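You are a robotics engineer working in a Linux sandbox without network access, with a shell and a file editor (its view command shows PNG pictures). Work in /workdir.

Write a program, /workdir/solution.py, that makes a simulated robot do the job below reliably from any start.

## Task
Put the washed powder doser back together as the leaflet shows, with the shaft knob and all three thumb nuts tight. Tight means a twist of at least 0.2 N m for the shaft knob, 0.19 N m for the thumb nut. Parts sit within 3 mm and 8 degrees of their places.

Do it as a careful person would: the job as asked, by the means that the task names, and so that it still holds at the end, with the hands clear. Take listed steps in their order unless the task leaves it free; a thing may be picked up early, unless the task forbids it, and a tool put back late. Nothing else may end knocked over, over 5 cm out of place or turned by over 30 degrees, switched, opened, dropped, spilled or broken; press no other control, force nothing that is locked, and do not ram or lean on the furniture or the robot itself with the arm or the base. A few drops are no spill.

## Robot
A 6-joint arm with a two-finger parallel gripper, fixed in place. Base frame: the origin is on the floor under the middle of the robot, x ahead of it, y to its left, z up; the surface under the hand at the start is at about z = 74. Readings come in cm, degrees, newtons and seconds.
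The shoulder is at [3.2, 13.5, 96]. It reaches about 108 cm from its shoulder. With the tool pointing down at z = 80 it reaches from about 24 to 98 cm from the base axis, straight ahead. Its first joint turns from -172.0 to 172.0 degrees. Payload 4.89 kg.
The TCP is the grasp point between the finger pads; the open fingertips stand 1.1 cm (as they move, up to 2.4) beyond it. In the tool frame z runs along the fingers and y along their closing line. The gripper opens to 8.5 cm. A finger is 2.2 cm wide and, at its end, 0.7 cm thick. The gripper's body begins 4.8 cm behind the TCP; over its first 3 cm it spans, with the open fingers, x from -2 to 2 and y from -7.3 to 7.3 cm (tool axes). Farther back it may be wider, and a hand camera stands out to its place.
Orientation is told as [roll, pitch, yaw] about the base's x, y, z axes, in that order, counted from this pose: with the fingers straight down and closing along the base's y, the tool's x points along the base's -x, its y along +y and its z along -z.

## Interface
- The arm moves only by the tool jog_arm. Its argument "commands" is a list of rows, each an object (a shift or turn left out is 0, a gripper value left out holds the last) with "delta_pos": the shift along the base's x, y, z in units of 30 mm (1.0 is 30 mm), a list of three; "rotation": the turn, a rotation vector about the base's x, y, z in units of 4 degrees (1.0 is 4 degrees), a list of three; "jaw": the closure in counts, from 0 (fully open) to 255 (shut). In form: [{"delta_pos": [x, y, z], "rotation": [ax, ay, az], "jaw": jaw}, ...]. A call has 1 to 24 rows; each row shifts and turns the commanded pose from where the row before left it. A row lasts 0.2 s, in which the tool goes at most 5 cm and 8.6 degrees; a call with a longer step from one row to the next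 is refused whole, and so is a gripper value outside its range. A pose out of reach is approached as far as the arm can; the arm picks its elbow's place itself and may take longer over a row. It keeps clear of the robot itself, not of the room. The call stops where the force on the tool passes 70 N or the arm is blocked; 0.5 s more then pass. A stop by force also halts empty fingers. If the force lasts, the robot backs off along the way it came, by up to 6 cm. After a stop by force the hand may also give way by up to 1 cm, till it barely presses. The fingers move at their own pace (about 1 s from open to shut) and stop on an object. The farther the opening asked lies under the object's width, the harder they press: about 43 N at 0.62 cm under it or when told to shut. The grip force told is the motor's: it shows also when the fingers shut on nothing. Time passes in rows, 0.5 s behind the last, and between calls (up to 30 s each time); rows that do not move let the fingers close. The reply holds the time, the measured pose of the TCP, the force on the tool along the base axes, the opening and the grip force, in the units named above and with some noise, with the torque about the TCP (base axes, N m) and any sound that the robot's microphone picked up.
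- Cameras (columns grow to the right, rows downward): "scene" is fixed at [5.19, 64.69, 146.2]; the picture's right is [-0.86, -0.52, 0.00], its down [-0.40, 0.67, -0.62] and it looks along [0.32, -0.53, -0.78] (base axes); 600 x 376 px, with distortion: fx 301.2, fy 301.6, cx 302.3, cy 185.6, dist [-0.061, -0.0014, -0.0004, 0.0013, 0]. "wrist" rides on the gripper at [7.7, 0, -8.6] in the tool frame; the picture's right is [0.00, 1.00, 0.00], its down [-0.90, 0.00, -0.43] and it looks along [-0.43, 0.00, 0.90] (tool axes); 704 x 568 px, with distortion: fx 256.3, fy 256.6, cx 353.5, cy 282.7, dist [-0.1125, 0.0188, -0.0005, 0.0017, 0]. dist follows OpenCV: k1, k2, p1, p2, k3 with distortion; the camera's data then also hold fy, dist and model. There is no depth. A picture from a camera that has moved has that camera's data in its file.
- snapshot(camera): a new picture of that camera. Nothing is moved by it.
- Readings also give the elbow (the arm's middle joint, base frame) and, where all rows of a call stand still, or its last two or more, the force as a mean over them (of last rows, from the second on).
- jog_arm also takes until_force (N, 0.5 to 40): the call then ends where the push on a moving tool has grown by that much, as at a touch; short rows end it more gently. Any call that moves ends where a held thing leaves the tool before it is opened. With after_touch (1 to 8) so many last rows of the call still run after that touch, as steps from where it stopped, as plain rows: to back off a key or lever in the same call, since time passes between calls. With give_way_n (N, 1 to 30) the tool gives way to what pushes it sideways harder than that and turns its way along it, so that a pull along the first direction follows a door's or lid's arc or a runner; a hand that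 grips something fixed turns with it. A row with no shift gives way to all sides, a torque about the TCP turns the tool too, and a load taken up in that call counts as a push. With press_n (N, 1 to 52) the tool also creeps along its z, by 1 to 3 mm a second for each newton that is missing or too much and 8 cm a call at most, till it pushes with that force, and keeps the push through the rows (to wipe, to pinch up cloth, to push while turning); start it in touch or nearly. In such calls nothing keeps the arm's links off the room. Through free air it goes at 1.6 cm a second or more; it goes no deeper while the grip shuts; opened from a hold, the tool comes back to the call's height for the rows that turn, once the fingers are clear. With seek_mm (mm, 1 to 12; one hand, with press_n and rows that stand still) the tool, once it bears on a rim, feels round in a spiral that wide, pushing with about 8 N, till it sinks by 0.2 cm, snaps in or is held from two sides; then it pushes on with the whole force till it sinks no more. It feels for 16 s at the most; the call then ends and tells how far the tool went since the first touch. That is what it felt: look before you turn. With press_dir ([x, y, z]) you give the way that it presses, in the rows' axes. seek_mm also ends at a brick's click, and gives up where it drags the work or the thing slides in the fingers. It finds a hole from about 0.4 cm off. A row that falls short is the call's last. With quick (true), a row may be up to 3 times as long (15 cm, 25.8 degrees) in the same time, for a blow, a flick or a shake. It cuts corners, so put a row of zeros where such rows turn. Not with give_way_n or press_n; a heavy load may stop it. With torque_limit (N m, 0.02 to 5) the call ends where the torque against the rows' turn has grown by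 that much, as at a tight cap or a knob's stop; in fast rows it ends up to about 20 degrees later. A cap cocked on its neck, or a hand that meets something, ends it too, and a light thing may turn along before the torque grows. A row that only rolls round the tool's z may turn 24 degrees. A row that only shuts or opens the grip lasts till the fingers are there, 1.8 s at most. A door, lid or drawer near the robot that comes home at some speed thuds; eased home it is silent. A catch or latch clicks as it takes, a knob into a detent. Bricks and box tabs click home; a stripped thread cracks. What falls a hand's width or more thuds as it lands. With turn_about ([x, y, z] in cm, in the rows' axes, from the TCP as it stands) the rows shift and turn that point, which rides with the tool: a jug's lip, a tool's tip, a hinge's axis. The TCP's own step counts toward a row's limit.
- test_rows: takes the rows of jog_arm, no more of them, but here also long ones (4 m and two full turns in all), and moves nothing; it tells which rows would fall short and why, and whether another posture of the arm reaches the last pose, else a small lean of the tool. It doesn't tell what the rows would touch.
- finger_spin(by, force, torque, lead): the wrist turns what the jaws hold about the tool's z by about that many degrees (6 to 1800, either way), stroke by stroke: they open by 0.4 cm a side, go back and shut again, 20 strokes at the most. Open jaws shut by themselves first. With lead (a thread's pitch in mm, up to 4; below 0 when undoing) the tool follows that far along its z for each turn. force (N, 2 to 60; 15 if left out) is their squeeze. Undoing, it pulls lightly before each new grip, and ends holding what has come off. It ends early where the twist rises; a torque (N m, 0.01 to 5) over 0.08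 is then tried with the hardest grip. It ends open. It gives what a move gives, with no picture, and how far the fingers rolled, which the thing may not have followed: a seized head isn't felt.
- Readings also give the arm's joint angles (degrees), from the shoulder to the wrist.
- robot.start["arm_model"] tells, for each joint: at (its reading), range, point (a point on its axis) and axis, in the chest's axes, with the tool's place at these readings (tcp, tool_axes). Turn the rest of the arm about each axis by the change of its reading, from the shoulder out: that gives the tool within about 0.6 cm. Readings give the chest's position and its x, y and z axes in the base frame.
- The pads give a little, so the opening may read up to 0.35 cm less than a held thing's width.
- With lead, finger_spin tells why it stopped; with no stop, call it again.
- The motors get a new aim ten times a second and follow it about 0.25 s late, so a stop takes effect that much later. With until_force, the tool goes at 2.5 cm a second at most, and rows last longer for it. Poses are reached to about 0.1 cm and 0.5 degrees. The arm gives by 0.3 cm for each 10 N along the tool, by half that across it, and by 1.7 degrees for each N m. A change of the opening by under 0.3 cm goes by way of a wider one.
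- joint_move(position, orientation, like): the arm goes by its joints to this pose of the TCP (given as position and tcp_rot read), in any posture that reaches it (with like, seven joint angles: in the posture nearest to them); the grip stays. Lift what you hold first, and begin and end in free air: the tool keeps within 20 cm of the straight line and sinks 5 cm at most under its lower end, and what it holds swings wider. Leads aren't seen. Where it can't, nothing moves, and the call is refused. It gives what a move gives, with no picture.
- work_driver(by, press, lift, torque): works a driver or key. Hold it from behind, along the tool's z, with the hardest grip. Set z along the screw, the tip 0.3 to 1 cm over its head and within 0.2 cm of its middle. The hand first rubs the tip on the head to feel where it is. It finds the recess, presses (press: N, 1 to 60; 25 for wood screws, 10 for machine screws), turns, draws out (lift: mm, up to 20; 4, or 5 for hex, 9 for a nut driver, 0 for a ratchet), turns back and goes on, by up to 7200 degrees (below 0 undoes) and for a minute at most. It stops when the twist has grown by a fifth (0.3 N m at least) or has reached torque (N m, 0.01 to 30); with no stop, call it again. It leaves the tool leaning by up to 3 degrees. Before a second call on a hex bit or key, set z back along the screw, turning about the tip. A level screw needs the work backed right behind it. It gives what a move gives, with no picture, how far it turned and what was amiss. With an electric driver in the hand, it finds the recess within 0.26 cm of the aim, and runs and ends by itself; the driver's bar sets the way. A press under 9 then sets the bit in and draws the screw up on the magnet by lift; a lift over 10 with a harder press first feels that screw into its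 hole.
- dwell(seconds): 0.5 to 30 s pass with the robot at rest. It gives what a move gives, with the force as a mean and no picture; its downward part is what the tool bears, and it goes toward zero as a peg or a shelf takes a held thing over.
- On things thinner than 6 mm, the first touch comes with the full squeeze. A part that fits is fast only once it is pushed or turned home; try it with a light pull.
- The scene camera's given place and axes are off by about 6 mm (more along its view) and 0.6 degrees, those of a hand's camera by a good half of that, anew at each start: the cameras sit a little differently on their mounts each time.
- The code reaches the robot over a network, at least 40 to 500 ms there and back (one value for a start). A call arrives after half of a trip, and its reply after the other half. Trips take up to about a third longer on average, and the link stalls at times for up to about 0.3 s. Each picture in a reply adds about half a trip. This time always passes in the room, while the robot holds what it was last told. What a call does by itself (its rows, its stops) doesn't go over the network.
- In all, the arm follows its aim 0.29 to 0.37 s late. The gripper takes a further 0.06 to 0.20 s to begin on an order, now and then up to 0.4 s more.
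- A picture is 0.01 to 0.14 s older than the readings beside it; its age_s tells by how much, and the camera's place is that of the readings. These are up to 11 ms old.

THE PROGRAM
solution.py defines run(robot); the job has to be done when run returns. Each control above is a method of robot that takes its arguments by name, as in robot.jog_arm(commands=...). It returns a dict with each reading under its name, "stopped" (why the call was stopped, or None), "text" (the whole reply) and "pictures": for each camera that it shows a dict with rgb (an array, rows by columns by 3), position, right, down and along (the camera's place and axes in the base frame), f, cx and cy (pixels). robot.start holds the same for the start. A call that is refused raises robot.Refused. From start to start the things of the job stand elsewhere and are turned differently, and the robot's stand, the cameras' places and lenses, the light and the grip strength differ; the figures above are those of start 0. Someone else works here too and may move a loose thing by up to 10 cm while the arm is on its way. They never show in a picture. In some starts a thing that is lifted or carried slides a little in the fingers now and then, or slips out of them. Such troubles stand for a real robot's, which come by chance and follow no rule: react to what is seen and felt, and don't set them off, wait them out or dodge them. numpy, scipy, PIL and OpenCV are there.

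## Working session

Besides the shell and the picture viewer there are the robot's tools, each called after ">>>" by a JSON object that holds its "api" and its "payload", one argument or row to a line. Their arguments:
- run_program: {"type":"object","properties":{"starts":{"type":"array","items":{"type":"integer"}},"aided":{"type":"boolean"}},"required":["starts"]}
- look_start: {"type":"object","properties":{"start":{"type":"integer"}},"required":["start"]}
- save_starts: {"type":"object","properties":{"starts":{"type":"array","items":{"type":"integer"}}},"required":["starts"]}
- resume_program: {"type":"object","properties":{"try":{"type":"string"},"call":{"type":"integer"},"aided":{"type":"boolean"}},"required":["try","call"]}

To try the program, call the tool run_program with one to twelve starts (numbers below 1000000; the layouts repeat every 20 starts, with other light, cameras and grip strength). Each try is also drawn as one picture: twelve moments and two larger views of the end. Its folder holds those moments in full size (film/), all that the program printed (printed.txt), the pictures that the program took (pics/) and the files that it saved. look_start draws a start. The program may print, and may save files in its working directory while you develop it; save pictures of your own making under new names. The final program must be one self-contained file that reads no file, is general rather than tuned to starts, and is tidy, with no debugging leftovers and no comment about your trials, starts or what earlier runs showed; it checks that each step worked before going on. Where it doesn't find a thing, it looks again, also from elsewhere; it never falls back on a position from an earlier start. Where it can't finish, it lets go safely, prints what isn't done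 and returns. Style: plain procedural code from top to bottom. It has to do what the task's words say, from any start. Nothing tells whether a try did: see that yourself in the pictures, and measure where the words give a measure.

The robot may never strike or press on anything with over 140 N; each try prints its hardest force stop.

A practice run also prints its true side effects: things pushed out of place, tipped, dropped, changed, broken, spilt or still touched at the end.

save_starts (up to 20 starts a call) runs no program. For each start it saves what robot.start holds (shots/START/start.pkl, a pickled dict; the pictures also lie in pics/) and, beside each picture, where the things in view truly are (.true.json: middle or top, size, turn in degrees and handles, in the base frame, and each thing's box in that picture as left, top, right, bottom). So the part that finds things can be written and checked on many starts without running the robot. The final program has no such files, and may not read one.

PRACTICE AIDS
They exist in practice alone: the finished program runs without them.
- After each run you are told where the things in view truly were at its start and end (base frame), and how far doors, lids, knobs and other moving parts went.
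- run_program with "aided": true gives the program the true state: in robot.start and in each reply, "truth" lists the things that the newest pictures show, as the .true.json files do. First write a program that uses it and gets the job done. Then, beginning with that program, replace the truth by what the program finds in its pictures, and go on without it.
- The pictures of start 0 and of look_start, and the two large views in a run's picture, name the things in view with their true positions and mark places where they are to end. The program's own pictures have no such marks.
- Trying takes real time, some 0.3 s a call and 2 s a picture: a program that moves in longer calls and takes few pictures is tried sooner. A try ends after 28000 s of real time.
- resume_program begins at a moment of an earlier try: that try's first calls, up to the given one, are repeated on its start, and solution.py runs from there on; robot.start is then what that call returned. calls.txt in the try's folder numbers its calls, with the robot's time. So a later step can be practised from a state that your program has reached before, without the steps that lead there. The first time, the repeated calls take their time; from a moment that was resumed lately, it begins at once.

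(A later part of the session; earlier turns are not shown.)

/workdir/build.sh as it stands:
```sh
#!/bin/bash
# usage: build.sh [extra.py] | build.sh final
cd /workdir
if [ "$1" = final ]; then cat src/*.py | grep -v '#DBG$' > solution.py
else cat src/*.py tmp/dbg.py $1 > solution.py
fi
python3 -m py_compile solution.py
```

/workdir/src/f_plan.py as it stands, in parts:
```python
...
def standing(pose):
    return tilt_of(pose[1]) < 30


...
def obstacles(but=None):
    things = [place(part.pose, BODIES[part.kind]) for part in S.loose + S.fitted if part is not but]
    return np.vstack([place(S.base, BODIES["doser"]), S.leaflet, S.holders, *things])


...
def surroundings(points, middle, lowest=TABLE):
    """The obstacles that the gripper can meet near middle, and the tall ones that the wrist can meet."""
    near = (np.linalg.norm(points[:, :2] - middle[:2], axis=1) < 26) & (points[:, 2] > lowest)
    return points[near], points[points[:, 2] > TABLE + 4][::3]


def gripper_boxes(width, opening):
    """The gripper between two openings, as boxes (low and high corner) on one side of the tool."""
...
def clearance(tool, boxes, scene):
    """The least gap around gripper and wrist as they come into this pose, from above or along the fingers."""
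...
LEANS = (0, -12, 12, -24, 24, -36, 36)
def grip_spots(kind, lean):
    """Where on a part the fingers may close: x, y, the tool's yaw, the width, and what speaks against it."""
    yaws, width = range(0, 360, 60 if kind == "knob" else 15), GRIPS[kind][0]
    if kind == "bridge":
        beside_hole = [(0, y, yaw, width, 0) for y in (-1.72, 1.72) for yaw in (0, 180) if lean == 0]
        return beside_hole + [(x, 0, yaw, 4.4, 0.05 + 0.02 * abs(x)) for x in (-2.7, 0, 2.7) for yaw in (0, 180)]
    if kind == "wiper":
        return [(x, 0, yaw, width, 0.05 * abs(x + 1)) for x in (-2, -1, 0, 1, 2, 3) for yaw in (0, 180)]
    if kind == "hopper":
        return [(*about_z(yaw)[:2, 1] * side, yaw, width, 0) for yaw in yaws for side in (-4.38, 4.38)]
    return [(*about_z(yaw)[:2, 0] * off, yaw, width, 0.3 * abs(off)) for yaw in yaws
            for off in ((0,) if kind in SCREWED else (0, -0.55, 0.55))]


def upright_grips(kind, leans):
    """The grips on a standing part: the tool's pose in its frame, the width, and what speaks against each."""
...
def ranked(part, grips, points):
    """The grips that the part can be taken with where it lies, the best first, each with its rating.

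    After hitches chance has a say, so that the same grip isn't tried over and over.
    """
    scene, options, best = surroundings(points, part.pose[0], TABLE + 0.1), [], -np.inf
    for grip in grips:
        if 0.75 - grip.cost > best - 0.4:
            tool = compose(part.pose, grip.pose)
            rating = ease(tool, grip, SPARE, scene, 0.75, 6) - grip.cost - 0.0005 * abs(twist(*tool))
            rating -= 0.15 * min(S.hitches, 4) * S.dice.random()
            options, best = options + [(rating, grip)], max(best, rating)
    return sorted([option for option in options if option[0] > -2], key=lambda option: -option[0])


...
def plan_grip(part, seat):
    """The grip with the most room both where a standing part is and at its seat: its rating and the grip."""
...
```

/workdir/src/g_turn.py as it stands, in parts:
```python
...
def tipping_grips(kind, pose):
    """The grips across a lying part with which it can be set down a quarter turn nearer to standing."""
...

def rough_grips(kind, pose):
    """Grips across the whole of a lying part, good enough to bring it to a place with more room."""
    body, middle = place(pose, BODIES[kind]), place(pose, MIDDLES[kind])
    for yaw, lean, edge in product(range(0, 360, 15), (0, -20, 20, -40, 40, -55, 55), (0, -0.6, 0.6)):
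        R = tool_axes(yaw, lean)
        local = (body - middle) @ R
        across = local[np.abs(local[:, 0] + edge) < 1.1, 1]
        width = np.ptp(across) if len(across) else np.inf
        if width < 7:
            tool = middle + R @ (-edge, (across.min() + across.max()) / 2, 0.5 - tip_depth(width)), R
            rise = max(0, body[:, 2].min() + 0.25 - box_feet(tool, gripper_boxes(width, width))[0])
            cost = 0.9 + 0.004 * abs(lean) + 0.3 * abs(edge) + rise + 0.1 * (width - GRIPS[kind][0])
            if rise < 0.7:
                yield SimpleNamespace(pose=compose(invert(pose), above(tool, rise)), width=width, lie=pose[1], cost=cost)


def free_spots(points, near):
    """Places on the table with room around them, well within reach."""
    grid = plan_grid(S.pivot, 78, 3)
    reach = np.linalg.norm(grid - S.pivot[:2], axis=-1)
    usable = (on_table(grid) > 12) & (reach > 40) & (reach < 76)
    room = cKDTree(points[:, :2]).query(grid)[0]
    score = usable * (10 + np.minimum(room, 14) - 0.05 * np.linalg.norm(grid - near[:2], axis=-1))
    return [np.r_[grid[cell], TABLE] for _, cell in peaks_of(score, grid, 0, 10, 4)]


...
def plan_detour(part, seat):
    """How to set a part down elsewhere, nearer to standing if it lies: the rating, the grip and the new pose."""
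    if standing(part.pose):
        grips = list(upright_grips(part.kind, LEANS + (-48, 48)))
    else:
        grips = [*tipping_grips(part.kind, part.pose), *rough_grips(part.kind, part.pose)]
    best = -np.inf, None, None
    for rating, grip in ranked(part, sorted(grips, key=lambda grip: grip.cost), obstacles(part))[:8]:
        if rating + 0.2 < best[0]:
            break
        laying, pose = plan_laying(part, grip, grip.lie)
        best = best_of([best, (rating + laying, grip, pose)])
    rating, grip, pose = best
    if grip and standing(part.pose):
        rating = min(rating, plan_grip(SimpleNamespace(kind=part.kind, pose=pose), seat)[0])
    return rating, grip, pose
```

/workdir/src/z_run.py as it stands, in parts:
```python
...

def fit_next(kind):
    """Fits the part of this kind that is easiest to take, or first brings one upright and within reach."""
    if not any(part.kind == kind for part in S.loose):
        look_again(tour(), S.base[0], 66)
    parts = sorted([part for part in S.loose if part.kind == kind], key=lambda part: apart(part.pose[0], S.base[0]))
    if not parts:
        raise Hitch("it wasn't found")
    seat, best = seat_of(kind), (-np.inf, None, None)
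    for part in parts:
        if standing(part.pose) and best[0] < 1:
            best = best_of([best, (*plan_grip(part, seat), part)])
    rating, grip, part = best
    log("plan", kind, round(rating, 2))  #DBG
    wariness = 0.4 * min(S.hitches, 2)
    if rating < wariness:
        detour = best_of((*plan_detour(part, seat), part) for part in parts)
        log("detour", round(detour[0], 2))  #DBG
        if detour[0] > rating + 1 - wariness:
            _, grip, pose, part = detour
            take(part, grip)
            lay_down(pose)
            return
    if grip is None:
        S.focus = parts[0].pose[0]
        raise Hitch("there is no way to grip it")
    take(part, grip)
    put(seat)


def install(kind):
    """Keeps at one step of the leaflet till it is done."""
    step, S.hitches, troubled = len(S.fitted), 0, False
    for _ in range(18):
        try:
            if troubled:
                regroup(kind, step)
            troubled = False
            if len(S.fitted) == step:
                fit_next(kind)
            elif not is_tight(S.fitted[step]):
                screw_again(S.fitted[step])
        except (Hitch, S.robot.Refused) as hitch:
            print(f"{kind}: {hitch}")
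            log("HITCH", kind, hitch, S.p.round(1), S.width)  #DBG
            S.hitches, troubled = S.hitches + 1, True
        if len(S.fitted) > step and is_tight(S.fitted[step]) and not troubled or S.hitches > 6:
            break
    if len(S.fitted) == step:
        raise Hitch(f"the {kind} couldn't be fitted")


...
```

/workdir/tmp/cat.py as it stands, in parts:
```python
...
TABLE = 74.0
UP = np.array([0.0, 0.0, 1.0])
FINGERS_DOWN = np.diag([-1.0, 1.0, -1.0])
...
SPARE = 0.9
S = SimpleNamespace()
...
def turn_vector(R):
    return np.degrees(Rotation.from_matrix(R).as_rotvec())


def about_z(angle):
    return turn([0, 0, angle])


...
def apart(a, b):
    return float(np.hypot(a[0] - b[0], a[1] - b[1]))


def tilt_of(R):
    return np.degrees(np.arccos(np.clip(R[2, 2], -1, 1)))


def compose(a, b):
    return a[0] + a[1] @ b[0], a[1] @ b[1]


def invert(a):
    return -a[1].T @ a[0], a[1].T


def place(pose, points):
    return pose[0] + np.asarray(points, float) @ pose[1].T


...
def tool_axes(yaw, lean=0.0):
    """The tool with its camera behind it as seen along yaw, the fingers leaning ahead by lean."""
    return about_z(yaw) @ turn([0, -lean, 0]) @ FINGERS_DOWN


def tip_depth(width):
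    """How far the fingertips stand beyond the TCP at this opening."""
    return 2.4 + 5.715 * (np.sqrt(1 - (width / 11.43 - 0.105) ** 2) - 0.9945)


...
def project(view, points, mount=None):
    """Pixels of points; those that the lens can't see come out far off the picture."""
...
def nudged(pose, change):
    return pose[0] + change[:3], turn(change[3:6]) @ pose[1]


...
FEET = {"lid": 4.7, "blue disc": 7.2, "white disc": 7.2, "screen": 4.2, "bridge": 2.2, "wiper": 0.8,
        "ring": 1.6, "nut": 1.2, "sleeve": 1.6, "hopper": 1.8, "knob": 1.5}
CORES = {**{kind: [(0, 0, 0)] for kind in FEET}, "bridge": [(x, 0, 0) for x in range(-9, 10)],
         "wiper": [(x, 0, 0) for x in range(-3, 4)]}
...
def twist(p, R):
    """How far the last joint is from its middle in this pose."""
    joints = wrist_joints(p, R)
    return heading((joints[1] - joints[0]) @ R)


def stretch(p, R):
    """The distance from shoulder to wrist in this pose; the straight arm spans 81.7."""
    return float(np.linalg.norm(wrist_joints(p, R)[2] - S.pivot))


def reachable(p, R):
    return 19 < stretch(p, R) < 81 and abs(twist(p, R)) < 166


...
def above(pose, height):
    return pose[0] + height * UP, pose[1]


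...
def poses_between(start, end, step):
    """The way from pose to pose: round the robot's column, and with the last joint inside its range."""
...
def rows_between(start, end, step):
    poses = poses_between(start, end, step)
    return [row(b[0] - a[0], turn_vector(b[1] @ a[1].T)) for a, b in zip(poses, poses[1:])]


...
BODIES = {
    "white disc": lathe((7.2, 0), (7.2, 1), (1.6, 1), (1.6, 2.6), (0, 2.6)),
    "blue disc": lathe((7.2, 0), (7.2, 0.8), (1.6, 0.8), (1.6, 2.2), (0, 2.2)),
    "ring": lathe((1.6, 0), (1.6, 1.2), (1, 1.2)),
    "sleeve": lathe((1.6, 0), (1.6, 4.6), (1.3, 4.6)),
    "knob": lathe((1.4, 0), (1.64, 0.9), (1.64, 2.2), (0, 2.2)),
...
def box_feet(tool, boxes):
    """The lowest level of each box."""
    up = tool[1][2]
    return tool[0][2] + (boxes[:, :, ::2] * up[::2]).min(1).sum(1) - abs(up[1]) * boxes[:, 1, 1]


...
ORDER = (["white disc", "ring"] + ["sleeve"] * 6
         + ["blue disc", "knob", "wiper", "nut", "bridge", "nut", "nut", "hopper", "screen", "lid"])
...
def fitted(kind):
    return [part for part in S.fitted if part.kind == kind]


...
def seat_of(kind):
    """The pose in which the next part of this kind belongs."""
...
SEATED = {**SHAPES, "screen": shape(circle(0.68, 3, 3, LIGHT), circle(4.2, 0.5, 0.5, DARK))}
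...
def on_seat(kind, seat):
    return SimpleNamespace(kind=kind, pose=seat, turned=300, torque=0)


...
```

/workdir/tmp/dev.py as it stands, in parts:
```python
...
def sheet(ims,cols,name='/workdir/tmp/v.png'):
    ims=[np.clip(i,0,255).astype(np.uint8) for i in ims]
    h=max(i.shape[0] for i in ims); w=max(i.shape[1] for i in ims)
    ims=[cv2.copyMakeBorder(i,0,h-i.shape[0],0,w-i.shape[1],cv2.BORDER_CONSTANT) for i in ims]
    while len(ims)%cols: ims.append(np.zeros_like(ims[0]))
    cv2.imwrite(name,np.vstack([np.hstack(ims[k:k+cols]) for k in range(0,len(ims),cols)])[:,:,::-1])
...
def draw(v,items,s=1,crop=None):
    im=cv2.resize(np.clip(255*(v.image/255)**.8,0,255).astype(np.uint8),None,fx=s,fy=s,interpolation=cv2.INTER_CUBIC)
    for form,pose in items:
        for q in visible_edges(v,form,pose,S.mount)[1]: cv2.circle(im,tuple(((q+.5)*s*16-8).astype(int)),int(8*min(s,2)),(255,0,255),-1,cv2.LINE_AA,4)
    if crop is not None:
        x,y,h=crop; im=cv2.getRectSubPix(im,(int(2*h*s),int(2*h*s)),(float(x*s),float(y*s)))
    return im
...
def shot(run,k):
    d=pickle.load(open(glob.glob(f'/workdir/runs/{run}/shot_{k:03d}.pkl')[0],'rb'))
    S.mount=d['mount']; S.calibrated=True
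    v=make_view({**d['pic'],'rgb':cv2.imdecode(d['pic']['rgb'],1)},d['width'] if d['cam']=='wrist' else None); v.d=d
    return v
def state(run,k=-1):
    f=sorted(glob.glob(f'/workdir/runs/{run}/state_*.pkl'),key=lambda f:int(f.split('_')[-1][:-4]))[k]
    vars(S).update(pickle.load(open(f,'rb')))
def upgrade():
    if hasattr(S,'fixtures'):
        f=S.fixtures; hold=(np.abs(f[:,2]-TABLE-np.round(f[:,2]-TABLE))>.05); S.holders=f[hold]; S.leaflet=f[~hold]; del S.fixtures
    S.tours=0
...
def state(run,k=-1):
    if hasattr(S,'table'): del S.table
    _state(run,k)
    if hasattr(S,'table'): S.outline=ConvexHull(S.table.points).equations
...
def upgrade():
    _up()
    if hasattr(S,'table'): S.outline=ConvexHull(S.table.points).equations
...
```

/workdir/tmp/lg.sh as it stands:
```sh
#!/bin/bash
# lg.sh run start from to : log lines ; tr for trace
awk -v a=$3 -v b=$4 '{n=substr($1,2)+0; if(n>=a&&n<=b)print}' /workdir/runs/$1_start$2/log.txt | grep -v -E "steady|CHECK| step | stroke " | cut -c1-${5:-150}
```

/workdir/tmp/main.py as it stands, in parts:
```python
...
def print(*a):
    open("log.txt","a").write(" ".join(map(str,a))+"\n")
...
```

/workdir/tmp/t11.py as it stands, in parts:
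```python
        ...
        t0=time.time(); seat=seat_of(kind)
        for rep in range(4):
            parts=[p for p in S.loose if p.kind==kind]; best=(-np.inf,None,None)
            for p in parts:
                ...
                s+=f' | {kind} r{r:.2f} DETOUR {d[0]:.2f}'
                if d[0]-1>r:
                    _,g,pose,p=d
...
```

```bash
cd /workdir; python3 - <<'EOF'
def sub(f,a,b,n=1):
    s=open(f).read(); assert s.count(a)==n,(f,a,s.count(a)); open(f,'w').write(s.replace(a,b))
sub('src/f_plan.py','''        return beside_hole + [(x, 0, yaw, 4.4, 0.05 + 0.02 * abs(x)) for x in (-2.7, 0, 2.7) for yaw in (0, 180)]
''','''        return beside_hole + [(x, 0, yaw, 4.4, 0.05 + 0.03 * abs(x))
                              for x in (0, -2.7, 2.7, -5, 5, -7.5, 7.5) for yaw in (0, 180)]
''')
sub('src/f_plan.py','scene, 0.75, 6) - grip.cost','scene, 0.75, 4) - grip.cost')
sub('src/g_turn.py','''    if standing(part.pose):
        grips = list(upright_grips(part.kind, LEANS + (-48, 48)))
    else:
        grips = [*tipping_grips(part.kind, part.pose), *rough_grips(part.kind, part.pose)]
    best = -np.inf, None, None
''','''    fine = upright_grips(part.kind, range(-48, 49, 8)) if standing(part.pose) else tipping_grips(part.kind, part.pose)
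    grips, best = [*fine, *rough_grips(part.kind, part.pose)], (-np.inf, None, None)
''')
sub('src/g_turn.py','"""Grips across the whole of a lying part, good','"""Grips across the whole of a part, good')
EOF
cat > tmp/t42.py <<'EOF'
exec(open('/workdir/tmp/dev.py').read())
state('016_start18',10); upgrade(); S.hitches=0
p=[p for p in S.loose if p.kind=='wiper'][0]
def d(g): 
    tool=compose(p.pose,g.pose); return g.pose[0].round(1),round(g.width,1),round(g.cost,2),round(tilt_of(tool[1]@FINGERS_DOWN)),round(stretch(*tool),1),round(clearance(tool,gripper_boxes(g.width,g.width+SPARE),surroundings(obstacles(p),p.pose[0],TABLE+.1)),2)
r,g=plan_grip(p,seat_of('wiper')); print(r,d(g))
t0=time.time(); r,g,pose=plan_detour(p,seat_of('wiper')); print(r,d(g),time.time()-t0)
for r,g in ranked(p,list(rough_grips('wiper',p.pose)),obstacles(p))[:5]: print(round(r,2),d(g))
EOF
python3 tmp/t42.py; python3 tmp/t11.py 2 7
```

```text
start 2 | sleeve: r1.01 lean12 out0.0 seat0.0 1.2s | knob r-inf DETOUR 1.05 lean 24->24 to [-19.  29.   0.] tilt 0 c0.19 0.5s | bridge r-0.96 DETOUR -0.92 | bridge: r-0.96 lean0 out1.5 seat0.0 6.6s | nut r-inf DETOUR 0.44 lean 48->48 to [-15.  25.   0.] tilt 0 c0.38 6.7s
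start 7 | sleeve: r0.93 lean12 out0.0 seat0.0 5.6s | bridge r-inf DETOUR -inf bridge:NONE | lid: r1.15 lean12 out0.0 seat0.0 0.6sTraceback (most recent call last):
  File "/workdir/tmp/t42.py", line 6, in <module>
    r,g=plan_grip(p,seat_of('wiper')); print(r,d(g))
                                               ~^^^
  File "/workdir/tmp/t42.py", line 5, in d
    tool=compose(p.pose,g.pose); return g.pose[0].round(1),round(g.width,1),round(g.cost,2),round(tilt_of(tool[1]@FINGERS_DOWN)),round(stretch(*tool),1),round(clearance(tool,gripper_boxes(g.width,g.width+SPARE),surroundings(obstacles(p),p.pose[0],TABLE+.1)),2)
                        ^^^^^^
AttributeError: 'NoneType' object has no attribute 'pose'
```

```bash
cd /workdir; sed -i 's/^r,g=plan_grip.*$//' tmp/t42.py; python3 tmp/t42.py
```

```text
-1.3312363302461017 (array([-3.3,  0. ,  2.7]), 2.2, 0.43, 45, 78.7, np.float64(-0.26)) 3.7963521480560303
-1.93 (array([-0.1,  0.2,  1.6]), np.float64(5.0), np.float64(1.18), 0, 79.4, np.float64(-0.11))
-1.98 (array([-0.1,  0.2,  1.6]), np.float64(5.0), np.float64(1.18), 0, 79.4, np.float64(-0.11))
```

```bash
cd /workdir; python3 - <<'EOF'
def sub(f,a,b,n=1):
    s=open(f).read(); assert s.count(a)==n,(f,a,s.count(a)); open(f,'w').write(s.replace(a,b))
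s=open('src/g_turn.py').read()
i=s.index('def rough_grips'); j=s.index('def free_spots')
s=s[:i]+'''def rough_grips(kind, pose):
    """Grips across the whole of a part, good enough to bring it to a place with more room."""
    body, spots = place(pose, BODIES[kind]), place(pose, CORES[kind] + BODIES[kind].mean(0))
    edges = (0, -0.6, 0.6) if len(spots) == 1 else (0,)
    for spot, yaw, lean, edge in product(spots, range(0, 360, 12), (0, -18, 18, -36, 36, -54, 54), edges):
        R = tool_axes(yaw, lean)
        local = (body - spot) @ R
        across = local[np.abs(local[:, 0] + edge) < 1.1, 1]
        width = np.ptp(across) if len(across) else np.inf
        if width < (7 if len(spots) == 1 else 2 * FEET[kind] + 1.8):
            tool = spot + R @ (-edge, (across.min() + across.max()) / 2, 0.4 - tip_depth(width)), R
            rise = max(0, body[:, 2].min() + 0.25 - box_feet(tool, gripper_boxes(width, width))[0])
            cost = 0.8 + 0.004 * abs(lean) + 0.3 * abs(edge) + rise + 0.1 * (width - 2 * FEET[kind])
            if rise < 0.7:
                yield SimpleNamespace(pose=compose(invert(pose), above(tool, rise)),
                                      width=width, lie=pose[1], cost=cost)


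'''+s[j:]
open('src/g_turn.py','w').write(s)
EOF
python3 tmp/t42.py; python3 tmp/t11.py 2 7
```

```text
-0.4460452044725483 (array([2.2, 0.2, 2.4]), np.float64(2.7), np.float64(0.91), 0, 80.1, np.float64(0.08)) 2.8877885341644287
-0.94 (array([2.2, 0.2, 2.4]), np.float64(2.7), np.float64(0.91), 0, 80.1, np.float64(0.08))
-1.58 (array([1.6, 0.1, 2.3]), np.float64(2.7), np.float64(0.98), 18, 79.6, np.float64(-0.06))
-1.59 (array([1.6, 0.1, 2.3]), np.float64(2.7), np.float64(0.98), 18, 79.6, np.float64(-0.06))
-1.65 (array([2.2, 0.2, 2.4]), np.float64(2.4), np.float64(0.88), 0, 80.1, np.float64(-0.11))
-1.68 (array([1.2, 0.2, 2.4]), np.float64(2.8), np.float64(0.92), 0, 79.8, np.float64(-0.11))
start 2 | sleeve: r1.01 lean12 out0.0 seat0.0 1.3s | knob r-inf DETOUR 1.05 lean 24->24 to [-19.  29.   0.] tilt 0 c0.19 0.5s | bridge r-0.96 DETOUR -0.92 | bridge: r-0.96 lean0 out1.5 seat0.0 13.9s | nut r-inf DETOUR 0.44 lean 48->48 to [-15.  25.   0.] tilt 0 c0.38 11.3s
start 7 | sleeve: r0.93 lean12 out0.0 seat0.0 6.1s | bridge r-inf DETOUR -inf bridge:NONE | lid: r1.15 lean12 out0.0 seat0.0 0.6s
```

```bash
cd /workdir; python3 - <<'EOF'
def sub(f,a,b,n=1):
    s=open(f).read(); assert s.count(a)==n,(f,a,s.count(a)); open(f,'w').write(s.replace(a,b))
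sub('src/z_run.py','''def fit_next(kind):
''','''def prospect(part):
    """How well a loose part will be gripped where it is once the parts before it are fitted: rating and seat."""
    loose, done, later = S.loose, S.fitted, ORDER[len(ORDER) - ORDER[::-1].index(part.kind):]
    S.loose, S.fitted = [other for other in loose if other.kind in later], list(done)
    for kind in ORDER[len(done):-len(later) - 1]:
        S.fitted.append(on_seat(kind, seat_of(kind)))
    seat = seat_of(part.kind)
    rating = plan_grip(part, seat)[0]
    S.loose, S.fitted = loose, done
    return rating, seat


def make_room():
    """Sets a low part aside that the discs would hem in; tells whether there was one."""
    for part in S.loose:
        if part.kind in ("knob", "wiper", "nut", "bridge") and apart(part.pose[0], S.base[0]) < 19:
            rating, seat = prospect(part)
            detour, grip, pose = plan_detour(part, seat) if rating < 0.3 else (-np.inf, None, None)
            log("prospect", part.kind, round(rating, 2), round(detour, 2))  #DBG
            if detour > max(rating + 0.4, 0.2):
                take(part, grip)
                lay_down(pose)
                return True
    return False


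def fit_next(kind):
''')
sub('src/z_run.py','''            if len(S.fitted) == step:
                fit_next(kind)
            elif''','''            if len(S.fitted) == step:
                if not (kind in ("white disc", "blue disc") and S.hitches < 2 and make_room()):
                    fit_next(kind)
            elif''')
s=open('tmp/t11.py').read()
s=s.replace('''        for rep in range(4):
''','''        if kind in ('white disc','blue disc'):
            def take(p,g): global s,cur; cur=p; s+=f' | EARLY {p.kind} before {kind} lean {tilt_of(compose(p.pose,g.pose)[1]@FINGERS_DOWN):.0f} w{g.width:.1f} c{g.cost:.2f} [{LL}]'
            def lay_down(pose): cur.pose=pose
            def log(*a): global LL; LL=a[2:]
            while make_room(): pass
            s+=f' ({time.time()-t0:.0f}s)'
        for rep in range(4):
''').replace("if d[0]-1>r:","if d[0]>r+1:")
open('tmp/t11.py','w').write(s)
EOF
(python3 tmp/t11.py 0 1 2 7 8 > tmp/o1.txt 2>&1 &) ; python3 tmp/t11.py 9 12 13 15 18; sleep 15; cat tmp/o1.txt
```

```text
start 9 (0s) | sleeve: r1.10 lean12 out0.0 seat0.0 5.2s | sleeve: r1.00 lean12 out0.0 seat0.0 2.6s (0s) | bridge: r1.21 lean0 out3.0 seat0.0 0.3s
start 12 | EARLY nut before white disc lean 8 w2.4 c0.06 [(np.float64(-0.06), np.float64(0.45))] (7s) | sleeve: r1.13 lean12 out0.0 seat0.0 1.0s | sleeve: r0.95 lean36 out0.0 seat0.0 0.4s (0s)
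start 13 (1s) | sleeve: r1.01 lean12 out0.0 seat0.0 7.8s (1s) | nut r-inf DETOUR 1.18 lean 8->8 to [-6. 37.  0.] tilt 0 c0.06 0.7s
start 15 (1s) | sleeve: r0.98 lean12 out0.0 seat0.0 6.9s (1s) | wiper: r1.03 lean12 out0.0 seat0.0 0.8s | bridge: r1.18 lean0 out1.5 seat0.0 0.8s | hopper: r1.24 lean0 out0.8 seat0.0 2.3s
start 18 (4s) | ring: r0.20 lean12 out0.8 seat0.0 4.2s | sleeve: r1.12 lean12 out0.0 seat0.0 0.8s | sleeve: r0.99 lean12 out0.0 seat0.0 3.5s (4s) | wiper r-0.66 DETOUR -0.38 | wiper: r-0.66 lean24 out0.8 seat0.0 3.5s | nut: r1.18 lean0 out0.0 seat0.5 0.2s | nut r-inf DETOUR 1.04 lean 8->8 to [-13.  30.   0.] tilt 0 c0.06 2.3s | nut: r1.04 lean0 out0.0 seat4.5 3.9s | hopper: r1.06 lean24 out0.0 seat0.0 0.2s | screen: r1.15 lean12 out0.0 seat0.0 0.6s | lid: r1.09 lean12 out0.0 seat0.0 0.7s
start 0 (1s) | sleeve: r1.01 lean12 out0.0 seat0.0 8.2s (1s) | blue disc: r1.13 lean12 out0.0 seat0.0 2.4s | hopper: r1.25 lean0 out0.8 seat0.0 2.6s | lid: r1.15 lean12 out0.0 seat0.0 0.5s
start 1 (0s) | sleeve: r0.99 lean12 out0.0 seat0.0 5.5s (0s)
start 2 | EARLY bridge before white disc lean 0 w1.0 c0.00 [(np.float64(-0.96), np.float64(1.05))] | EARLY nut before white disc lean 40 w2.4 c0.32 [(-inf, np.float64(0.44))] (10s) | sleeve: r1.01 lean12 out0.0 seat0.0 1.3s (0s) | knob r-inf DETOUR 1.05 lean 24->24 to [-21.  23.   0.] tilt 0 c0.19 0.4s
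start 7 | EARLY bridge before white disc lean 0 w1.0 c0.00 [(-inf, np.float64(1.05))] (5s) | sleeve: r0.93 lean12 out0.0 seat0.0 5.5s (0s) | lid: r1.15 lean12 out0.0 seat0.0 0.6s
```

```bash
cd /workdir; python3 - <<'EOF'
def sub(f,a,b,n=1):
    s=open(f).read(); assert s.count(a)==n,(f,a,s.count(a)); open(f,'w').write(s.replace(a,b))
sub('src/z_run.py','''    wariness = 0.4 * min(S.hitches, 2)
    if rating < wariness:
''','''    if rating < 0.2 + 0.3 * min(S.hitches, 2):
''')
sub('src/z_run.py','if detour[0] > rating + 1 - wariness:','if detour[0] > rating + 0.2:')
EOF
cat > tmp/t43.py <<'EOF'
exec(open('/workdir/tmp/dev.py').read())
rng=np.random.default_rng(1); S.pivot=np.array([6.,0,96]); worst=[0,0,0,0,0]; t0=time.time(); n=0
def rp():
    while True:
        p=S.pivot+about_z(rng.uniform(-80,80))@(rng.uniform(35,98),0,rng.uniform(-18,20)); R=tool_axes(rng.uniform(0,360),rng.choice([0,0,24,-36,54]))
        if reachable(p,R) and (rng.random()<.3 or stretch(p,R)>78): return p,R
for k in range(1500):
    a,b=rp(),rp(); P=poses_between(a,b,4.0)
    rows=rows_between(a,b,4.0); q=a
    for r in rows: q=nudged(q,np.r_[r['delta_pos'],r['rotation']]*(3,3,3,4,4,4))
    w=[max(np.linalg.norm(r['delta_pos'])*3 for r in rows),max(np.linalg.norm(r['rotation'])*4 for r in rows),max(stretch(*x) for x in P),max(abs(twist(*x)) for x in P),np.linalg.norm(q[0]-b[0])+np.linalg.norm(turn_vector(q[1]@b[1].T))]
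    worst=np.maximum(worst,w); n+= w[3]>170
print(worst,n,(time.time()-t0)/1500)
print(rows_between(a,a,4))
EOF
python3 tmp/t43.py
```

```text
[  4.015   8.001  80.997 165.929   0.   ] 0 0.02395640166600545
[{'delta_pos': [0.0, 0.0, 0.0], 'rotation': [0.0, 0.0, 0.0]}]
```

```bash
cd /workdir; ./build.sh; df -h /workdir | tail -1; du -sh runs
```

```text
/dev/vda        252G  5.5G   76G   7% /
4.1G	runs
```

>>> {"api": "run_program", "payload": {
  "starts": [7,18,0,3,6,9],
  "aided": true
}}

```text
start 7: the program ran to its end; ended at 1399 s after 549 calls; force stops 0; side effects: none; picture: runs/017_start7/film.png
truly, at the start (base frame, cm): white dosing disc middle [58.8, -7.4, 75.3], turned -145.0 degrees; blue dosing disc middle [18.4, -36.0, 75.1], turned -144.0 degrees; dosing sleeve middle [62.3, -20.9, 76.3], turned 139.0 degrees; dosing sleeve middle [71.8, 17.3, 76.3], turned 144.0 degrees; dosing sleeve middle [79.1, -3.8, 76.3], turned -156.0 degrees; dosing sleeve middle [68.9, -16.4, 76.3], turned 156.0 degrees; dosing sleeve middle [70.5, -25.1, 76.3], turned 99.0 degrees; dosing sleeve middle [56.9, 7.9, 76.3], turned 67.0 degrees; spacer ring middle [73.5, -0.2, 74.6], turned 156.0 degrees; powder wiper middle [45.5, -49.5, 75.1], turned 52.0 degrees; hopper bridge middle [43.6, -23.6, 74.5], turned -141.0 degrees; steel hopper middle [38.4, -62.4, 79.6], turned 131.0 degrees; lump screen middle [13.1, -54.6, 75.5], turned 116.0 degrees; hopper lid middle [25.9, -20.4, 75.5], turned -159.0 degrees; shaft knob middle [83.8, 2.5, 75.1], turned -97.0 degrees; thumb nut middle [43.9, -8.9, 74.8], turned 45.0 degrees
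truly, at the end (base frame, cm): white dosing disc middle [52.3, -31.2, 79.9], turned 165.0 degrees; blue dosing disc middle [52.3, -31.1, 83.5], turned -75.0 degrees; dosing sleeve middle [51.0, -35.8, 80.9], turned -11.0 degrees; dosing sleeve middle [47.6, -32.4, 80.9], turned 24.0 degrees; dosing sleeve middle [53.6, -26.6, 80.9], turned 145.0 degrees; dosing sleeve middle [57.0, -29.9, 80.9], turned -157.0 degrees; dosing sleeve middle [49.0, -27.8, 80.9], turned 37.0 degrees; powder wiper middle [54.5, -23.5, 84.5], turned -133.0 degrees; hopper bridge middle [55.7, -34.5, 85.7], turned -135.0 degrees; steel hopper middle [55.6, -34.5, 89.0], turned 149.0 degrees; hopper lid middle [55.6, -34.6, 95.5], turned -127.0 degrees; shaft knob middle [52.3, -31.1, 85.7], turned -5.0 degrees; thumb nut middle [56.6, -21.2, 86.5], turned 47.0 degrees; thumb nut middle [48.6, -41.6, 87.0], turned -25.0 degrees; thumb nut middle [62.8, -27.4, 87.0], turned 102.0 degrees; leaflet middle [85.0, -34.1, 87.3], turned -130.0 degrees
sleeve: it slipped out of the fingers
The doser is assembled.

start 18: the program ran to its end; ended at 2429 s after 878 calls; force stops 0; side effects: none; picture: runs/017_start18/film.png
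truly, at the start (base frame, cm): white dosing disc middle [62.0, -32.8, 75.3], turned -130.0 degrees; blue dosing disc middle [28.7, -70.1, 75.1], turned -136.0 degrees; dosing sleeve middle [37.4, -51.5, 76.3], turned 77.0 degrees; dosing sleeve middle [74.6, -42.9, 76.3], turned 137.0 degrees; dosing sleeve middle [70.4, -52.3, 76.3], turned 167.0 degrees; dosing sleeve middle [83.2, -49.2, 76.3], turned -142.0 degrees; dosing sleeve middle [80.0, -34.6, 76.3], turned 109.0 degrees; dosing sleeve middle [63.1, -50.3, 76.3], turned -20.0 degrees; spacer ring middle [72.0, -59.0, 74.6], turned 139.0 degrees; powder wiper middle [48.5, -79.6, 75.6], turned 12.0 degrees; hopper bridge middle [47.7, -57.0, 74.5], turned 27.0 degrees; steel hopper middle [46.0, -92.2, 80.2], turned -141.0 degrees; lump screen middle [17.8, -94.6, 75.5], turned -55.0 degrees; hopper lid middle [11.6, -83.1, 75.5], turned -158.0 degrees; shaft knob middle [67.7, -20.5, 75.1], turned 89.0 degrees; thumb nut middle [77.7, -26.2, 74.8], turned -103.0 degrees
truly, at the end (base frame, cm): white dosing disc middle [59.4, -66.5, 79.9], turned -133.0 degrees; blue dosing disc middle [59.4, -66.5, 83.5], turned -133.0 degrees; dosing sleeve middle [60.5, -61.8, 80.9], turned 79.0 degrees; dosing sleeve middle [55.9, -63.2, 80.9], turned 154.0 degrees; dosing sleeve middle [64.0, -65.1, 80.9], turned 86.0 degrees; dosing sleeve middle [54.8, -67.8, 80.9], turned 124.0 degrees; dosing sleeve middle [58.4, -71.2, 80.9], turned 79.0 degrees; powder wiper middle [61.5, -58.7, 84.5], turned -135.0 degrees; hopper bridge middle [62.7, -69.9, 85.7], turned -135.0 degrees; steel hopper middle [62.8, -69.9, 89.0], turned -117.0 degrees; lump screen middle [62.9, -69.9, 92.2], turned -25.0 degrees; hopper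 lid middle [11.6, -83.1, 75.5], turned -158.0 degrees; shaft knob middle [59.4, -66.5, 85.7], turned 176.0 degrees; thumb nut middle [69.8, -62.8, 87.0], turned 12.0 degrees; thumb nut middle [63.6, -56.6, 86.5], turned -137.0 degrees; thumb nut middle [55.7, -76.9, 87.0], turned 63.0 degrees
sleeve: it isn't where it was
sleeve: it slipped out of the fingers
hopper: it doesn't go onto its seat
screen: it doesn't sit where it belongs
screen: it wasn't found
screen: it wasn't found
screen: it wasn't found
screen: it wasn't found
screen: it wasn't found
screen: it wasn't found
Stopped: the screen couldn't be fitted.
Not done: the screen isn't fitted, the lid isn't fitted.

start 0: the program ran to its end; ended at 1133 s after 531 calls; force stops 0; side effects: none; picture: runs/017_start0/film.png
truly, at the start (base frame, cm): white dosing disc middle [39.6, 47.3, 75.3], turned -94.0 degrees; blue dosing disc middle [36.7, 1.8, 75.1], turned 87.0 degrees; dosing sleeve middle [27.4, 56.7, 76.3], turned 74.0 degrees; dosing sleeve middle [42.5, 60.5, 76.3], turned 53.0 degrees; dosing sleeve middle [61.1, 54.0, 76.3], turned -167.0 degrees; dosing sleeve middle [53.8, 53.5, 76.3], turned -54.0 degrees; dosing sleeve middle [56.3, 41.1, 76.3], turned 133.0 degrees; dosing sleeve middle [60.7, 59.9, 76.3], turned -114.0 degrees; spacer ring middle [50.6, 73.3, 74.6], turned 169.0 degrees; powder wiper middle [51.7, 7.1, 75.6], turned 11.0 degrees; hopper bridge middle [39.6, 26.0, 74.5], turned -98.0 degrees; steel hopper middle [64.3, 10.4, 79.6], turned -153.0 degrees; lump screen middle [43.9, -18.2, 75.5], turned -1.0 degrees; hopper lid middle [30.4, -14.2, 75.5], turned 2.0 degrees; shaft knob middle [33.6, 72.8, 75.1], turned 75.0 degrees; thumb nut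 middle [48.3, 59.3, 74.8], turned 4.0 degrees
truly, at the end (base frame, cm): white dosing disc middle [54.0, 25.0, 79.9], turned -149.0 degrees; blue dosing disc middle [54.0, 25.0, 83.5], turned 91.0 degrees; dosing sleeve middle [56.5, 20.9, 80.9], turned 91.0 degrees; dosing sleeve middle [51.7, 20.9, 80.9], turned 85.0 degrees; dosing sleeve middle [51.6, 29.1, 80.9], turned 119.0 degrees; dosing sleeve middle [56.4, 29.2, 80.9], turned -24.0 degrees; dosing sleeve middle [49.3, 24.9, 80.9], turned -129.0 degrees; powder wiper middle [50.0, 32.0, 84.5], turned -91.0 degrees; hopper bridge middle [58.8, 25.0, 85.7], turned 90.0 degrees; steel hopper middle [58.9, 25.0, 89.0], turned -137.0 degrees; hopper lid middle [58.8, 25.0, 95.5], turned 77.0 degrees; shaft knob middle [54.0, 25.0, 85.7], turned 173.0 degrees; thumb nut middle [58.8, 35.0, 87.0], turned 118.0 degrees; thumb nut middle [50.0, 35.0, 86.5], turned -33.0 degrees; thumb nut middle [58.8, 15.0, 87.0], turned -38.0 degrees; leaflet middle [76.9, 46.7, 87.3], turned -95.0 degrees
nut: it isn't where it was
The doser is assembled.

start 3: the program ran to its end; ended at 1161 s after 534 calls; force stops 0; side effects: none; picture: runs/017_start3/film.png
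truly, at the start (base frame, cm): white dosing disc middle [69.2, -3.2, 75.3], turned 46.0 degrees; blue dosing disc middle [31.6, -28.0, 75.1], turned -137.0 degrees; dosing sleeve middle [44.5, -10.1, 76.3], turned 112.0 degrees; dosing sleeve middle [77.1, -20.3, 76.3], turned -177.0 degrees; dosing sleeve middle [83.1, -7.8, 76.3], turned -85.0 degrees; dosing sleeve middle [55.4, 3.0, 76.3], turned 110.0 degrees; dosing sleeve middle [74.2, 10.9, 76.3], turned 76.0 degrees; dosing sleeve middle [85.2, 0.9, 76.3], turned 106.0 degrees; spacer ring middle [79.0, 15.8, 74.6], turned -175.0 degrees; powder wiper middle [44.3, -38.3, 75.7], turned -118.0 degrees; hopper bridge middle [53.2, -18.5, 74.5], turned -118.0 degrees; steel hopper middle [55.6, -44.6, 79.6], turned 72.0 degrees; lump screen middle [27.7, -53.9, 75.5], turned -147.0 degrees; hopper lid middle [18.0, -40.7, 75.5], turned -123.0 degrees; shaft knob middle [94.5, 10.1, 75.1], turned -92.0 degrees; thumb nut middle [89.4, -15.3, 74.8], turned 74.0 degrees
truly, at the end (base frame, cm): white dosing disc middle [62.9, -27.6, 79.9], turned 46.0 degrees; blue dosing disc middle [62.9, -27.5, 83.5], turned -135.0 degrees; dosing sleeve middle [67.6, -26.3, 80.9], turned -174.0 degrees; dosing sleeve middle [64.1, -23.0, 80.9], turned -147.0 degrees; dosing sleeve middle [59.5, -24.2, 80.9], turned 95.0 degrees; dosing sleeve middle [61.8, -32.2, 80.9], turned 106.0 degrees; dosing sleeve middle [58.4, -28.8, 80.9], turned 151.0 degrees; powder wiper middle [65.0, -19.8, 84.5], turned -135.0 degrees; hopper bridge middle [66.3, -30.9, 85.7], turned 45.0 degrees; steel hopper middle [66.3, -31.0, 89.0], turned 87.0 degrees; hopper lid middle [66.2, -31.0, 95.5], turned -78.0 degrees; shaft knob middle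 [62.9, -27.6, 85.7], turned -50.0 degrees; thumb nut middle [67.2, -17.7, 86.5], turned -137.0 degrees; thumb nut middle [59.3, -38.0, 87.0], turned 83.0 degrees; thumb nut middle [73.4, -23.9, 87.0], turned 6.0 degrees; leaflet middle [97.6, -26.3, 87.3], turned -133.0 degrees
knob: the move ended early (stopped in row 11: the held thing left the tool; the commanded pose is now the measured one)
The doser is assembled.

start 6: the program ran to its end; ended at 1171 s after 523 calls; force stops 0; side effects: none; picture: runs/017_start6/film.png
truly, at the start (base frame, cm): white dosing disc middle [57.3, -1.6, 75.3], turned -128.0 degrees; blue dosing disc middle [27.6, -29.8, 75.1], turned -145.0 degrees; dosing sleeve middle [71.6, 17.5, 76.3], turned -10.0 degrees; dosing sleeve middle [71.8, -4.0, 76.3], turned -53.0 degrees; dosing sleeve middle [83.0, 13.9, 76.3], turned -111.0 degrees; dosing sleeve middle [75.2, -15.8, 76.3], turned 8.0 degrees; dosing sleeve middle [85.7, -11.4, 76.3], turned -134.0 degrees; dosing sleeve middle [81.8, -5.6, 76.3], turned 24.0 degrees; spacer ring middle [73.4, 8.2, 74.6], turned -88.0 degrees; powder wiper middle [12.3, -52.0, 75.1], turned 103.0 degrees; hopper bridge middle [44.7, -14.2, 74.5], turned -25.0 degrees; steel hopper middle [55.6, -45.0, 79.6], turned -39.0 degrees; lump screen middle [25.9, -62.3, 75.5], turned 101.0 degrees; hopper lid middle [15.9, -39.5, 75.5], turned 47.0 degrees; shaft knob middle [65.5, -15.4, 75.1], turned -179.0 degrees; thumb nut middle [44.2, 1.7, 74.8], turned 14.0 degrees
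truly, at the end (base frame, cm): white dosing disc middle [55.8, -27.6, 79.9], turned -134.0 degrees; blue dosing disc middle [55.8, -27.6, 83.5], turned -134.0 degrees; dosing sleeve middle [51.2, -28.9, 80.9], turned -130.0 degrees; dosing sleeve middle [60.5, -26.3, 80.9], turned -162.0 degrees; dosing sleeve middle [54.7, -32.3, 80.9], turned -140.0 degrees; dosing sleeve middle [57.0, -22.9, 80.9], turned 167.0 degrees; dosing sleeve middle [52.4, -24.3, 80.9], turned -17.0 degrees; powder wiper middle [57.9, -19.9, 84.5], turned -135.0 degrees; hopper bridge middle [59.3, -31.0, 85.7], turned -135.0 degrees; steel hopper middle [59.2, -31.0, 89.0], turned -20.0 degrees; hopper lid middle [59.2, -31.0, 95.5], turned 91.0 degrees; shaft knob middle [55.9, -27.6, 85.7], turned 51.0 degrees; thumb nut middle [60.1, -17.7, 86.5], turned 104.0 degrees; thumb nut middle [52.2, -38.1, 87.0], turned -144.0 degrees; thumb nut middle [66.3, -23.9, 87.0], turned -31.0 degrees; leaflet middle [90.7, -29.1, 87.3], turned -135.0 degrees
sleeve: it isn't where it was
The doser is assembled.

start 9: the program ran to its end; ended at 1667 s after 778 calls; force stops 0; side effects: none; picture: runs/017_start9/film.png
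truly, at the start (base frame, cm): white dosing disc middle [50.9, -4.9, 75.3], turned -135.0 degrees; blue dosing disc middle [23.4, -30.3, 75.1], turned 77.0 degrees; dosing sleeve middle [28.5, -16.3, 76.3], turned -35.0 degrees; dosing sleeve middle [61.0, -26.2, 76.3], turned 111.0 degrees; dosing sleeve middle [58.8, -16.2, 76.3], turned 49.0 degrees; dosing sleeve middle [78.9, -9.9, 76.3], turned 138.0 degrees; dosing sleeve middle [49.6, -19.6, 76.3], turned -147.0 degrees; dosing sleeve middle [66.6, -15.9, 76.3], turned -69.0 degrees; spacer ring middle [76.1, 7.5, 74.6], turned -37.0 degrees; powder wiper middle [30.5, -46.6, 75.7], turned -100.0 degrees; hopper bridge middle [39.1, -18.9, 74.5], turned -45.0 degrees; steel hopper middle [38.2, -54.7, 79.6], turned 147.0 degrees; lump screen middle [13.9, -66.0, 75.5], turned -39.0 degrees; hopper lid middle [13.3, -45.2, 75.5], turned -127.0 degrees; shaft knob middle [60.6, 3.4, 75.1], turned 82.0 degrees; thumb nut middle [69.2, -20.8, 74.8], turned -27.0 degrees
truly, at the end (base frame, cm): white dosing disc middle [48.8, -34.7, 79.9], turned -136.0 degrees; blue dosing disc middle [48.8, -34.6, 83.5], turned 164.0 degrees; dosing sleeve middle [44.2, -35.9, 80.9], turned -96.0 degrees; dosing sleeve middle [52.1, -38.1, 80.9], turned 159.0 degrees; dosing sleeve middle [50.1, -30.1, 80.9], turned 16.0 degrees; dosing sleeve middle [45.3, -41.7, 81.2], turned -16.0 degrees; dosing sleeve middle [53.4, -33.5, 80.9], turned 151.0 degrees; dosing sleeve middle [45.4, -31.2, 80.9], turned -71.0 degrees; powder wiper middle [50.9, -26.9, 84.5], turned -135.0 degrees; hopper bridge middle [52.2, -38.0, 85.7], turned -135.0 degrees; steel hopper middle [38.2, -54.7, 79.6], turned 147.0 degrees; lump screen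 middle [13.9, -66.0, 75.5], turned -39.0 degrees; hopper lid middle [13.3, -45.2, 75.5], turned -127.0 degrees; shaft knob middle [48.8, -34.6, 85.8], turned 99.0 degrees; thumb nut middle [59.3, -31.0, 87.0], turned -153.0 degrees; thumb nut middle [53.0, -24.7, 86.5], turned 101.0 degrees
sleeve: it isn't where it was
sleeve: it slipped out of the fingers
blue disc: it doesn't sit where it belongs
nut: the move ended early (stopped in row 8: the held thing left the tool; the commanded pose is now the measured one)
nut: the move ended early (stopped in row 15: the held thing left the tool; the commanded pose is now the measured one)
nut: it wasn't found
nut: it wasn't found
nut: it wasn't found
nut: it wasn't found
nut: it wasn't found
nut: it wasn't found
Stopped: the nut couldn't be fitted.
Not done: the nut isn't fitted, the hopper isn't fitted, the screen isn't fitted, the lid isn't fitted.
```

```bash
cd /workdir; grep -n -E "HITCH|seated" runs/017_start18/log.txt | tail -22 | cut -c1-150; echo; grep -E "HITCH" runs/017_start9/log.txt | cut -c1-150
```

```text
561:[630 t1696 p126] seated [ 0.01 -0.02  0.04] [ 0.  0. -0.] 0.94
580:[649 t1740 p131] seated [ 0.03  0.35 -0.07] [0. 0. 0.] 0.32
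583:[653 t1750 p133] seated [ 0.18  0.3  -0.25] [0. 0. 0.] 0.33
584:[653 t1750 p133] HITCH screen it doesn't sit where it belongs [ 60.2 -67.2 101.1] 1.88
585:[655 t1753 p134] seated [-0.06 -0.07  0.17] [ 0.  0. -0.] 0.31
588:[659 t1766 p136] seated [0.14 0.09 0.14] [ 0.  0. -0.] 0.29
613:[691 t1857 p151] HITCH screen it wasn't found [ 90.6 -23.1  97.3] 1.88
614:[693 t1880 p152] seated [0. 0. 0.] [0. 0. 0.] 0.0
617:[697 t1892 p154] seated [ 0.18  0.3  -0.26] [0. 0. 0.] 0.31
636:[727 t1975 p168] HITCH screen it wasn't found [ 76.6 -52.2  97.4] 1.88
637:[729 t1991 p169] seated [0. 0. 0.] [0. 0. 0.] 0.0
640:[733 t2004 p171] seated [0.13 0.09 0.14] [ 0.  0. -0.] 0.28
660:[766 t2093 p186] HITCH screen it wasn't found [ 84.4 -25.3  97.5] 1.88
661:[768 t2106 p187] seated [0. 0. 0.] [0. 0. 0.] 0.0
664:[772 t2117 p189] seated [0.15 0.08 0.16] [ 0.  0. -0.] 0.31
682:[802 t2199 p203] HITCH screen it wasn't found [ 71.9 -58.2  97.4] 1.88
683:[804 t2211 p204] seated [ 0.14  0.04 -0.  ] [ 0.  0. -0.] 0.31
686:[808 t2222 p206] seated [0.12 0.07 0.12] [ 0.  0. -0.] 0.29
705:[840 t2308 p221] HITCH screen it wasn't found [ 90.6 -23.1  97.5] 1.88
706:[842 t2320 p222] seated [0. 0. 0.] [0. 0. 0.] 0.0
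709:[846 t2332 p224] seated [0.05 0.04 0.26] [ 0.  0. -0.] 0.34
728:[876 t2414 p238] HITCH screen it wasn't found [ 76.5 -52.3  97.4] 1.88

[72 t192 p26] HITCH sleeve it isn't where it was [ 61.7 -25.5  83.6] 4.06
[98 t269 p35] HITCH sleeve it slipped out of the fingers [ 57.4 -20.5  83. ] 0.0
[246 t569 p78] HITCH blue disc it doesn't sit where it belongs [ 48.5 -34.8  92.8] 3.72
[502 t1071 p117] HITCH nut the move ended early (stopped in row 8: the held thing left the tool; the commanded pose is now the measured one) [ 69.3 -2
[629 t1331 p132] HITCH nut the move ended early (stopped in row 15: the held thing left the tool; the commanded pose is now the measured one) [ 68.7 -
[655 t1384 p144] HITCH nut it wasn't found [82.4  8.  97.3] 0.02
[678 t1435 p155] HITCH nut it wasn't found [ 66.2 -20.8  97.4] 0.02
[704 t1496 p167] HITCH nut it wasn't found [73.8  6.3 97.5] 0.02
[727 t1546 p178] HITCH nut it wasn't found [ 64.6 -29.7  97.5] 0.02
[753 t1608 p190] HITCH nut it wasn't found [82.4  8.2 97.6] 0.02
[776 t1659 p201] HITCH nut it wasn't found [ 66.2 -20.9  97.5] 0.02
```

```bash
cd /workdir; tmp/lg.sh 017 18 612 655; grep -h "seated" runs/01[67]_start*/log.txt | tail -0; for r in runs/01[467]_start*; do grep -A8 "put screen" $r/log.txt | grep -m1 seated | cut -c1-100; done; cat > tmp/t44.py <<'EOF'
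exec(open('/workdir/tmp/dev.py').read())
state('017_start18'); ims=[]
seat=seat_of('screen')
for k in (130,131,132,133):
    v=shot('017_start18',k); c=project(v,(seat[0]+UP)[None])[0]
    ims.append(draw(v,[(SEATED['screen'],seat)] if k>130 else [],2,(c[0],c[1],130)))
for r,k in (('017_start7',-1),('017_start0',-1)):
    state(r); n=int([l for l in open(f'runs/{r}/log.txt') if 'seated' in l][-2].split()[2][1:-1]); v=shot(r,n); seat=fitted('screen')[0].pose; c=project(v,(seat[0]+UP)[None])[0]
    ims.append(draw(v,[(SEATED['screen'],seat)],2,(c[0],c[1],130)))
sheet(ims,3)
EOF
python3 tmp/t44.py
```

```text
[613 t1654 p121] missed {}
[613 t1654 p121] plan hopper 1.21
[613 t1654 p121] take hopper [ 30.4 -73.   74. ] tilt 0 grip [-3.79  2.19 11.22] 0.45 lean 0
[615 t1663 p122] remeasure hopper [ 0.    0.03 -0.01] [0. 0. 0.] 1.0
[617 t1666 p123] remeasure hopper [-0.01 -0.01  0.03] [0. 0. 0.] 0.9
[619 t1671 p123] down [ 0.18  0.04 -0.03] [0.7 0.1 0.7]
[621 t1675 p123] shut 0.36 25.0 [ 0.18  0.05 -0.01] [-0.1  0.  -0.4]
[622 t1675 p124] remeasure hopper [0.18 0.17 0.06] [0. 0. 0.] 0.9
[622 t1675 p124] grip [ 0.06 -0.08 -0.08] [ 0.3  0.3 -0.3]
[625 t1684 p125] in hand [-0.1   0.08  0.11 -0.   -0.3   0.02] 0.89 w 0.36 
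[625 t1684 p125] put hopper 0 0.5 [ 58.64 -68.77  94.54]
[627 t1691 p125] lowered True [-0.04  0.02  0.05] [0.  0.4 0.2] [-0.01, 0.02, -0.01]
[630 t1696 p126] seated [ 0.01 -0.02  0.04] [ 0.  0. -0.] 0.94
[630 t1696 p126] plan screen 1.15
[630 t1696 p126] take screen [ 17.8 -94.6  74. ] tilt 0 grip [0.   0.18 3.91] 1.36 lean 12
[633 t1704 p127] remeasure screen [-0.02  0.02  0.  ] [ 0.  0. -0.] 1.0
[635 t1707 p128] remeasure screen [ 0.02 -0.01  0.  ] [ 0.  0. -0.] 1.0
[637 t1712 p128] down [ 0.01 -0.02 -0.02] [0.5 0.1 0.2]
[639 t1715 p128] shut 1.38 29.9 [ 0.01 -0.02  0.  ] [-0.1 -0.1  0.4]
[640 t1715 p129] remeasure screen [ 0.04 -0.01  0.  ] [ 0.  0. -0.] 1.0
[640 t1715 p129] grip [ 0.03  0.04 -0.  ] [ 0.1  0.3 -0. ]
[644 t1728 p130] in hand [ 0.04 -0.01 -0.09 -0.    0.17  0.42] 0.97 w 1.38 
[644 t1728 p130] put screen 0 0.5 [ 62.71 -69.64  94.61]
[646 t1735 p130] lowered True [ 0.07 -0.09 -0.02] [ 0.   0.2 -0.3] [-0.06, -0.04, 0.0]
[649 t1740 p131] seated [ 0.03  0.35 -0.07] [0. 0. 0.] 0.32
[653 t1750 p133] seated [ 0.18  0.3  -0.25] [0. 0. 0.] 0.33
[653 t1750 p133] HITCH screen it doesn't sit where it belongs [ 60.2 -67.2 101.1] 1.88
[655 t1753 p134] seated [-0.06 -0.07  0.17] [ 0.  0. -0.] 0.31
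[620 t1353 p110] seated [ 0.11  0.14 -0.26] [0. 0. 0.] 0.12
[634 t1184 p107] seated [-0.05 -0.02  0.04] [ 0.  0. -0.] 0.4
[806 t1708 p174] seated [ 0.1  -0.11  0.13] [ 0.  0. -0.] 0.48
[488 t1014 p97] seated [-0.1   0.04  0.2 ] [ 0.  0. -0.] 0.37
[548 t1335 p119] seated [ 0.16  0.35 -0.18] [0. 0. 0.] 0.23
[857 t2060 p192] seated [-0.03  0.2  -0.31] [0. 0. 0.] 0.22
[510 t1096 p105] seated [-0.07  0.02  0.09] [ 0.  0. -0.] 0.4
[649 t1740 p131] seated [ 0.03  0.35 -0.07] [0. 0. 0.] 0.32
[509 t1113 p106] seated [ 0.05  0.18 -0.46] [0. 0. 0.] 0.22
[498 t1124 p105] seated [ 0.23  0.23 -0.4 ] [0. 0. 0.] 0.41
[528 t1356 p112] seated [ 0.26 -0.01 -0.34] [0. 0. 0.] 0.45
```

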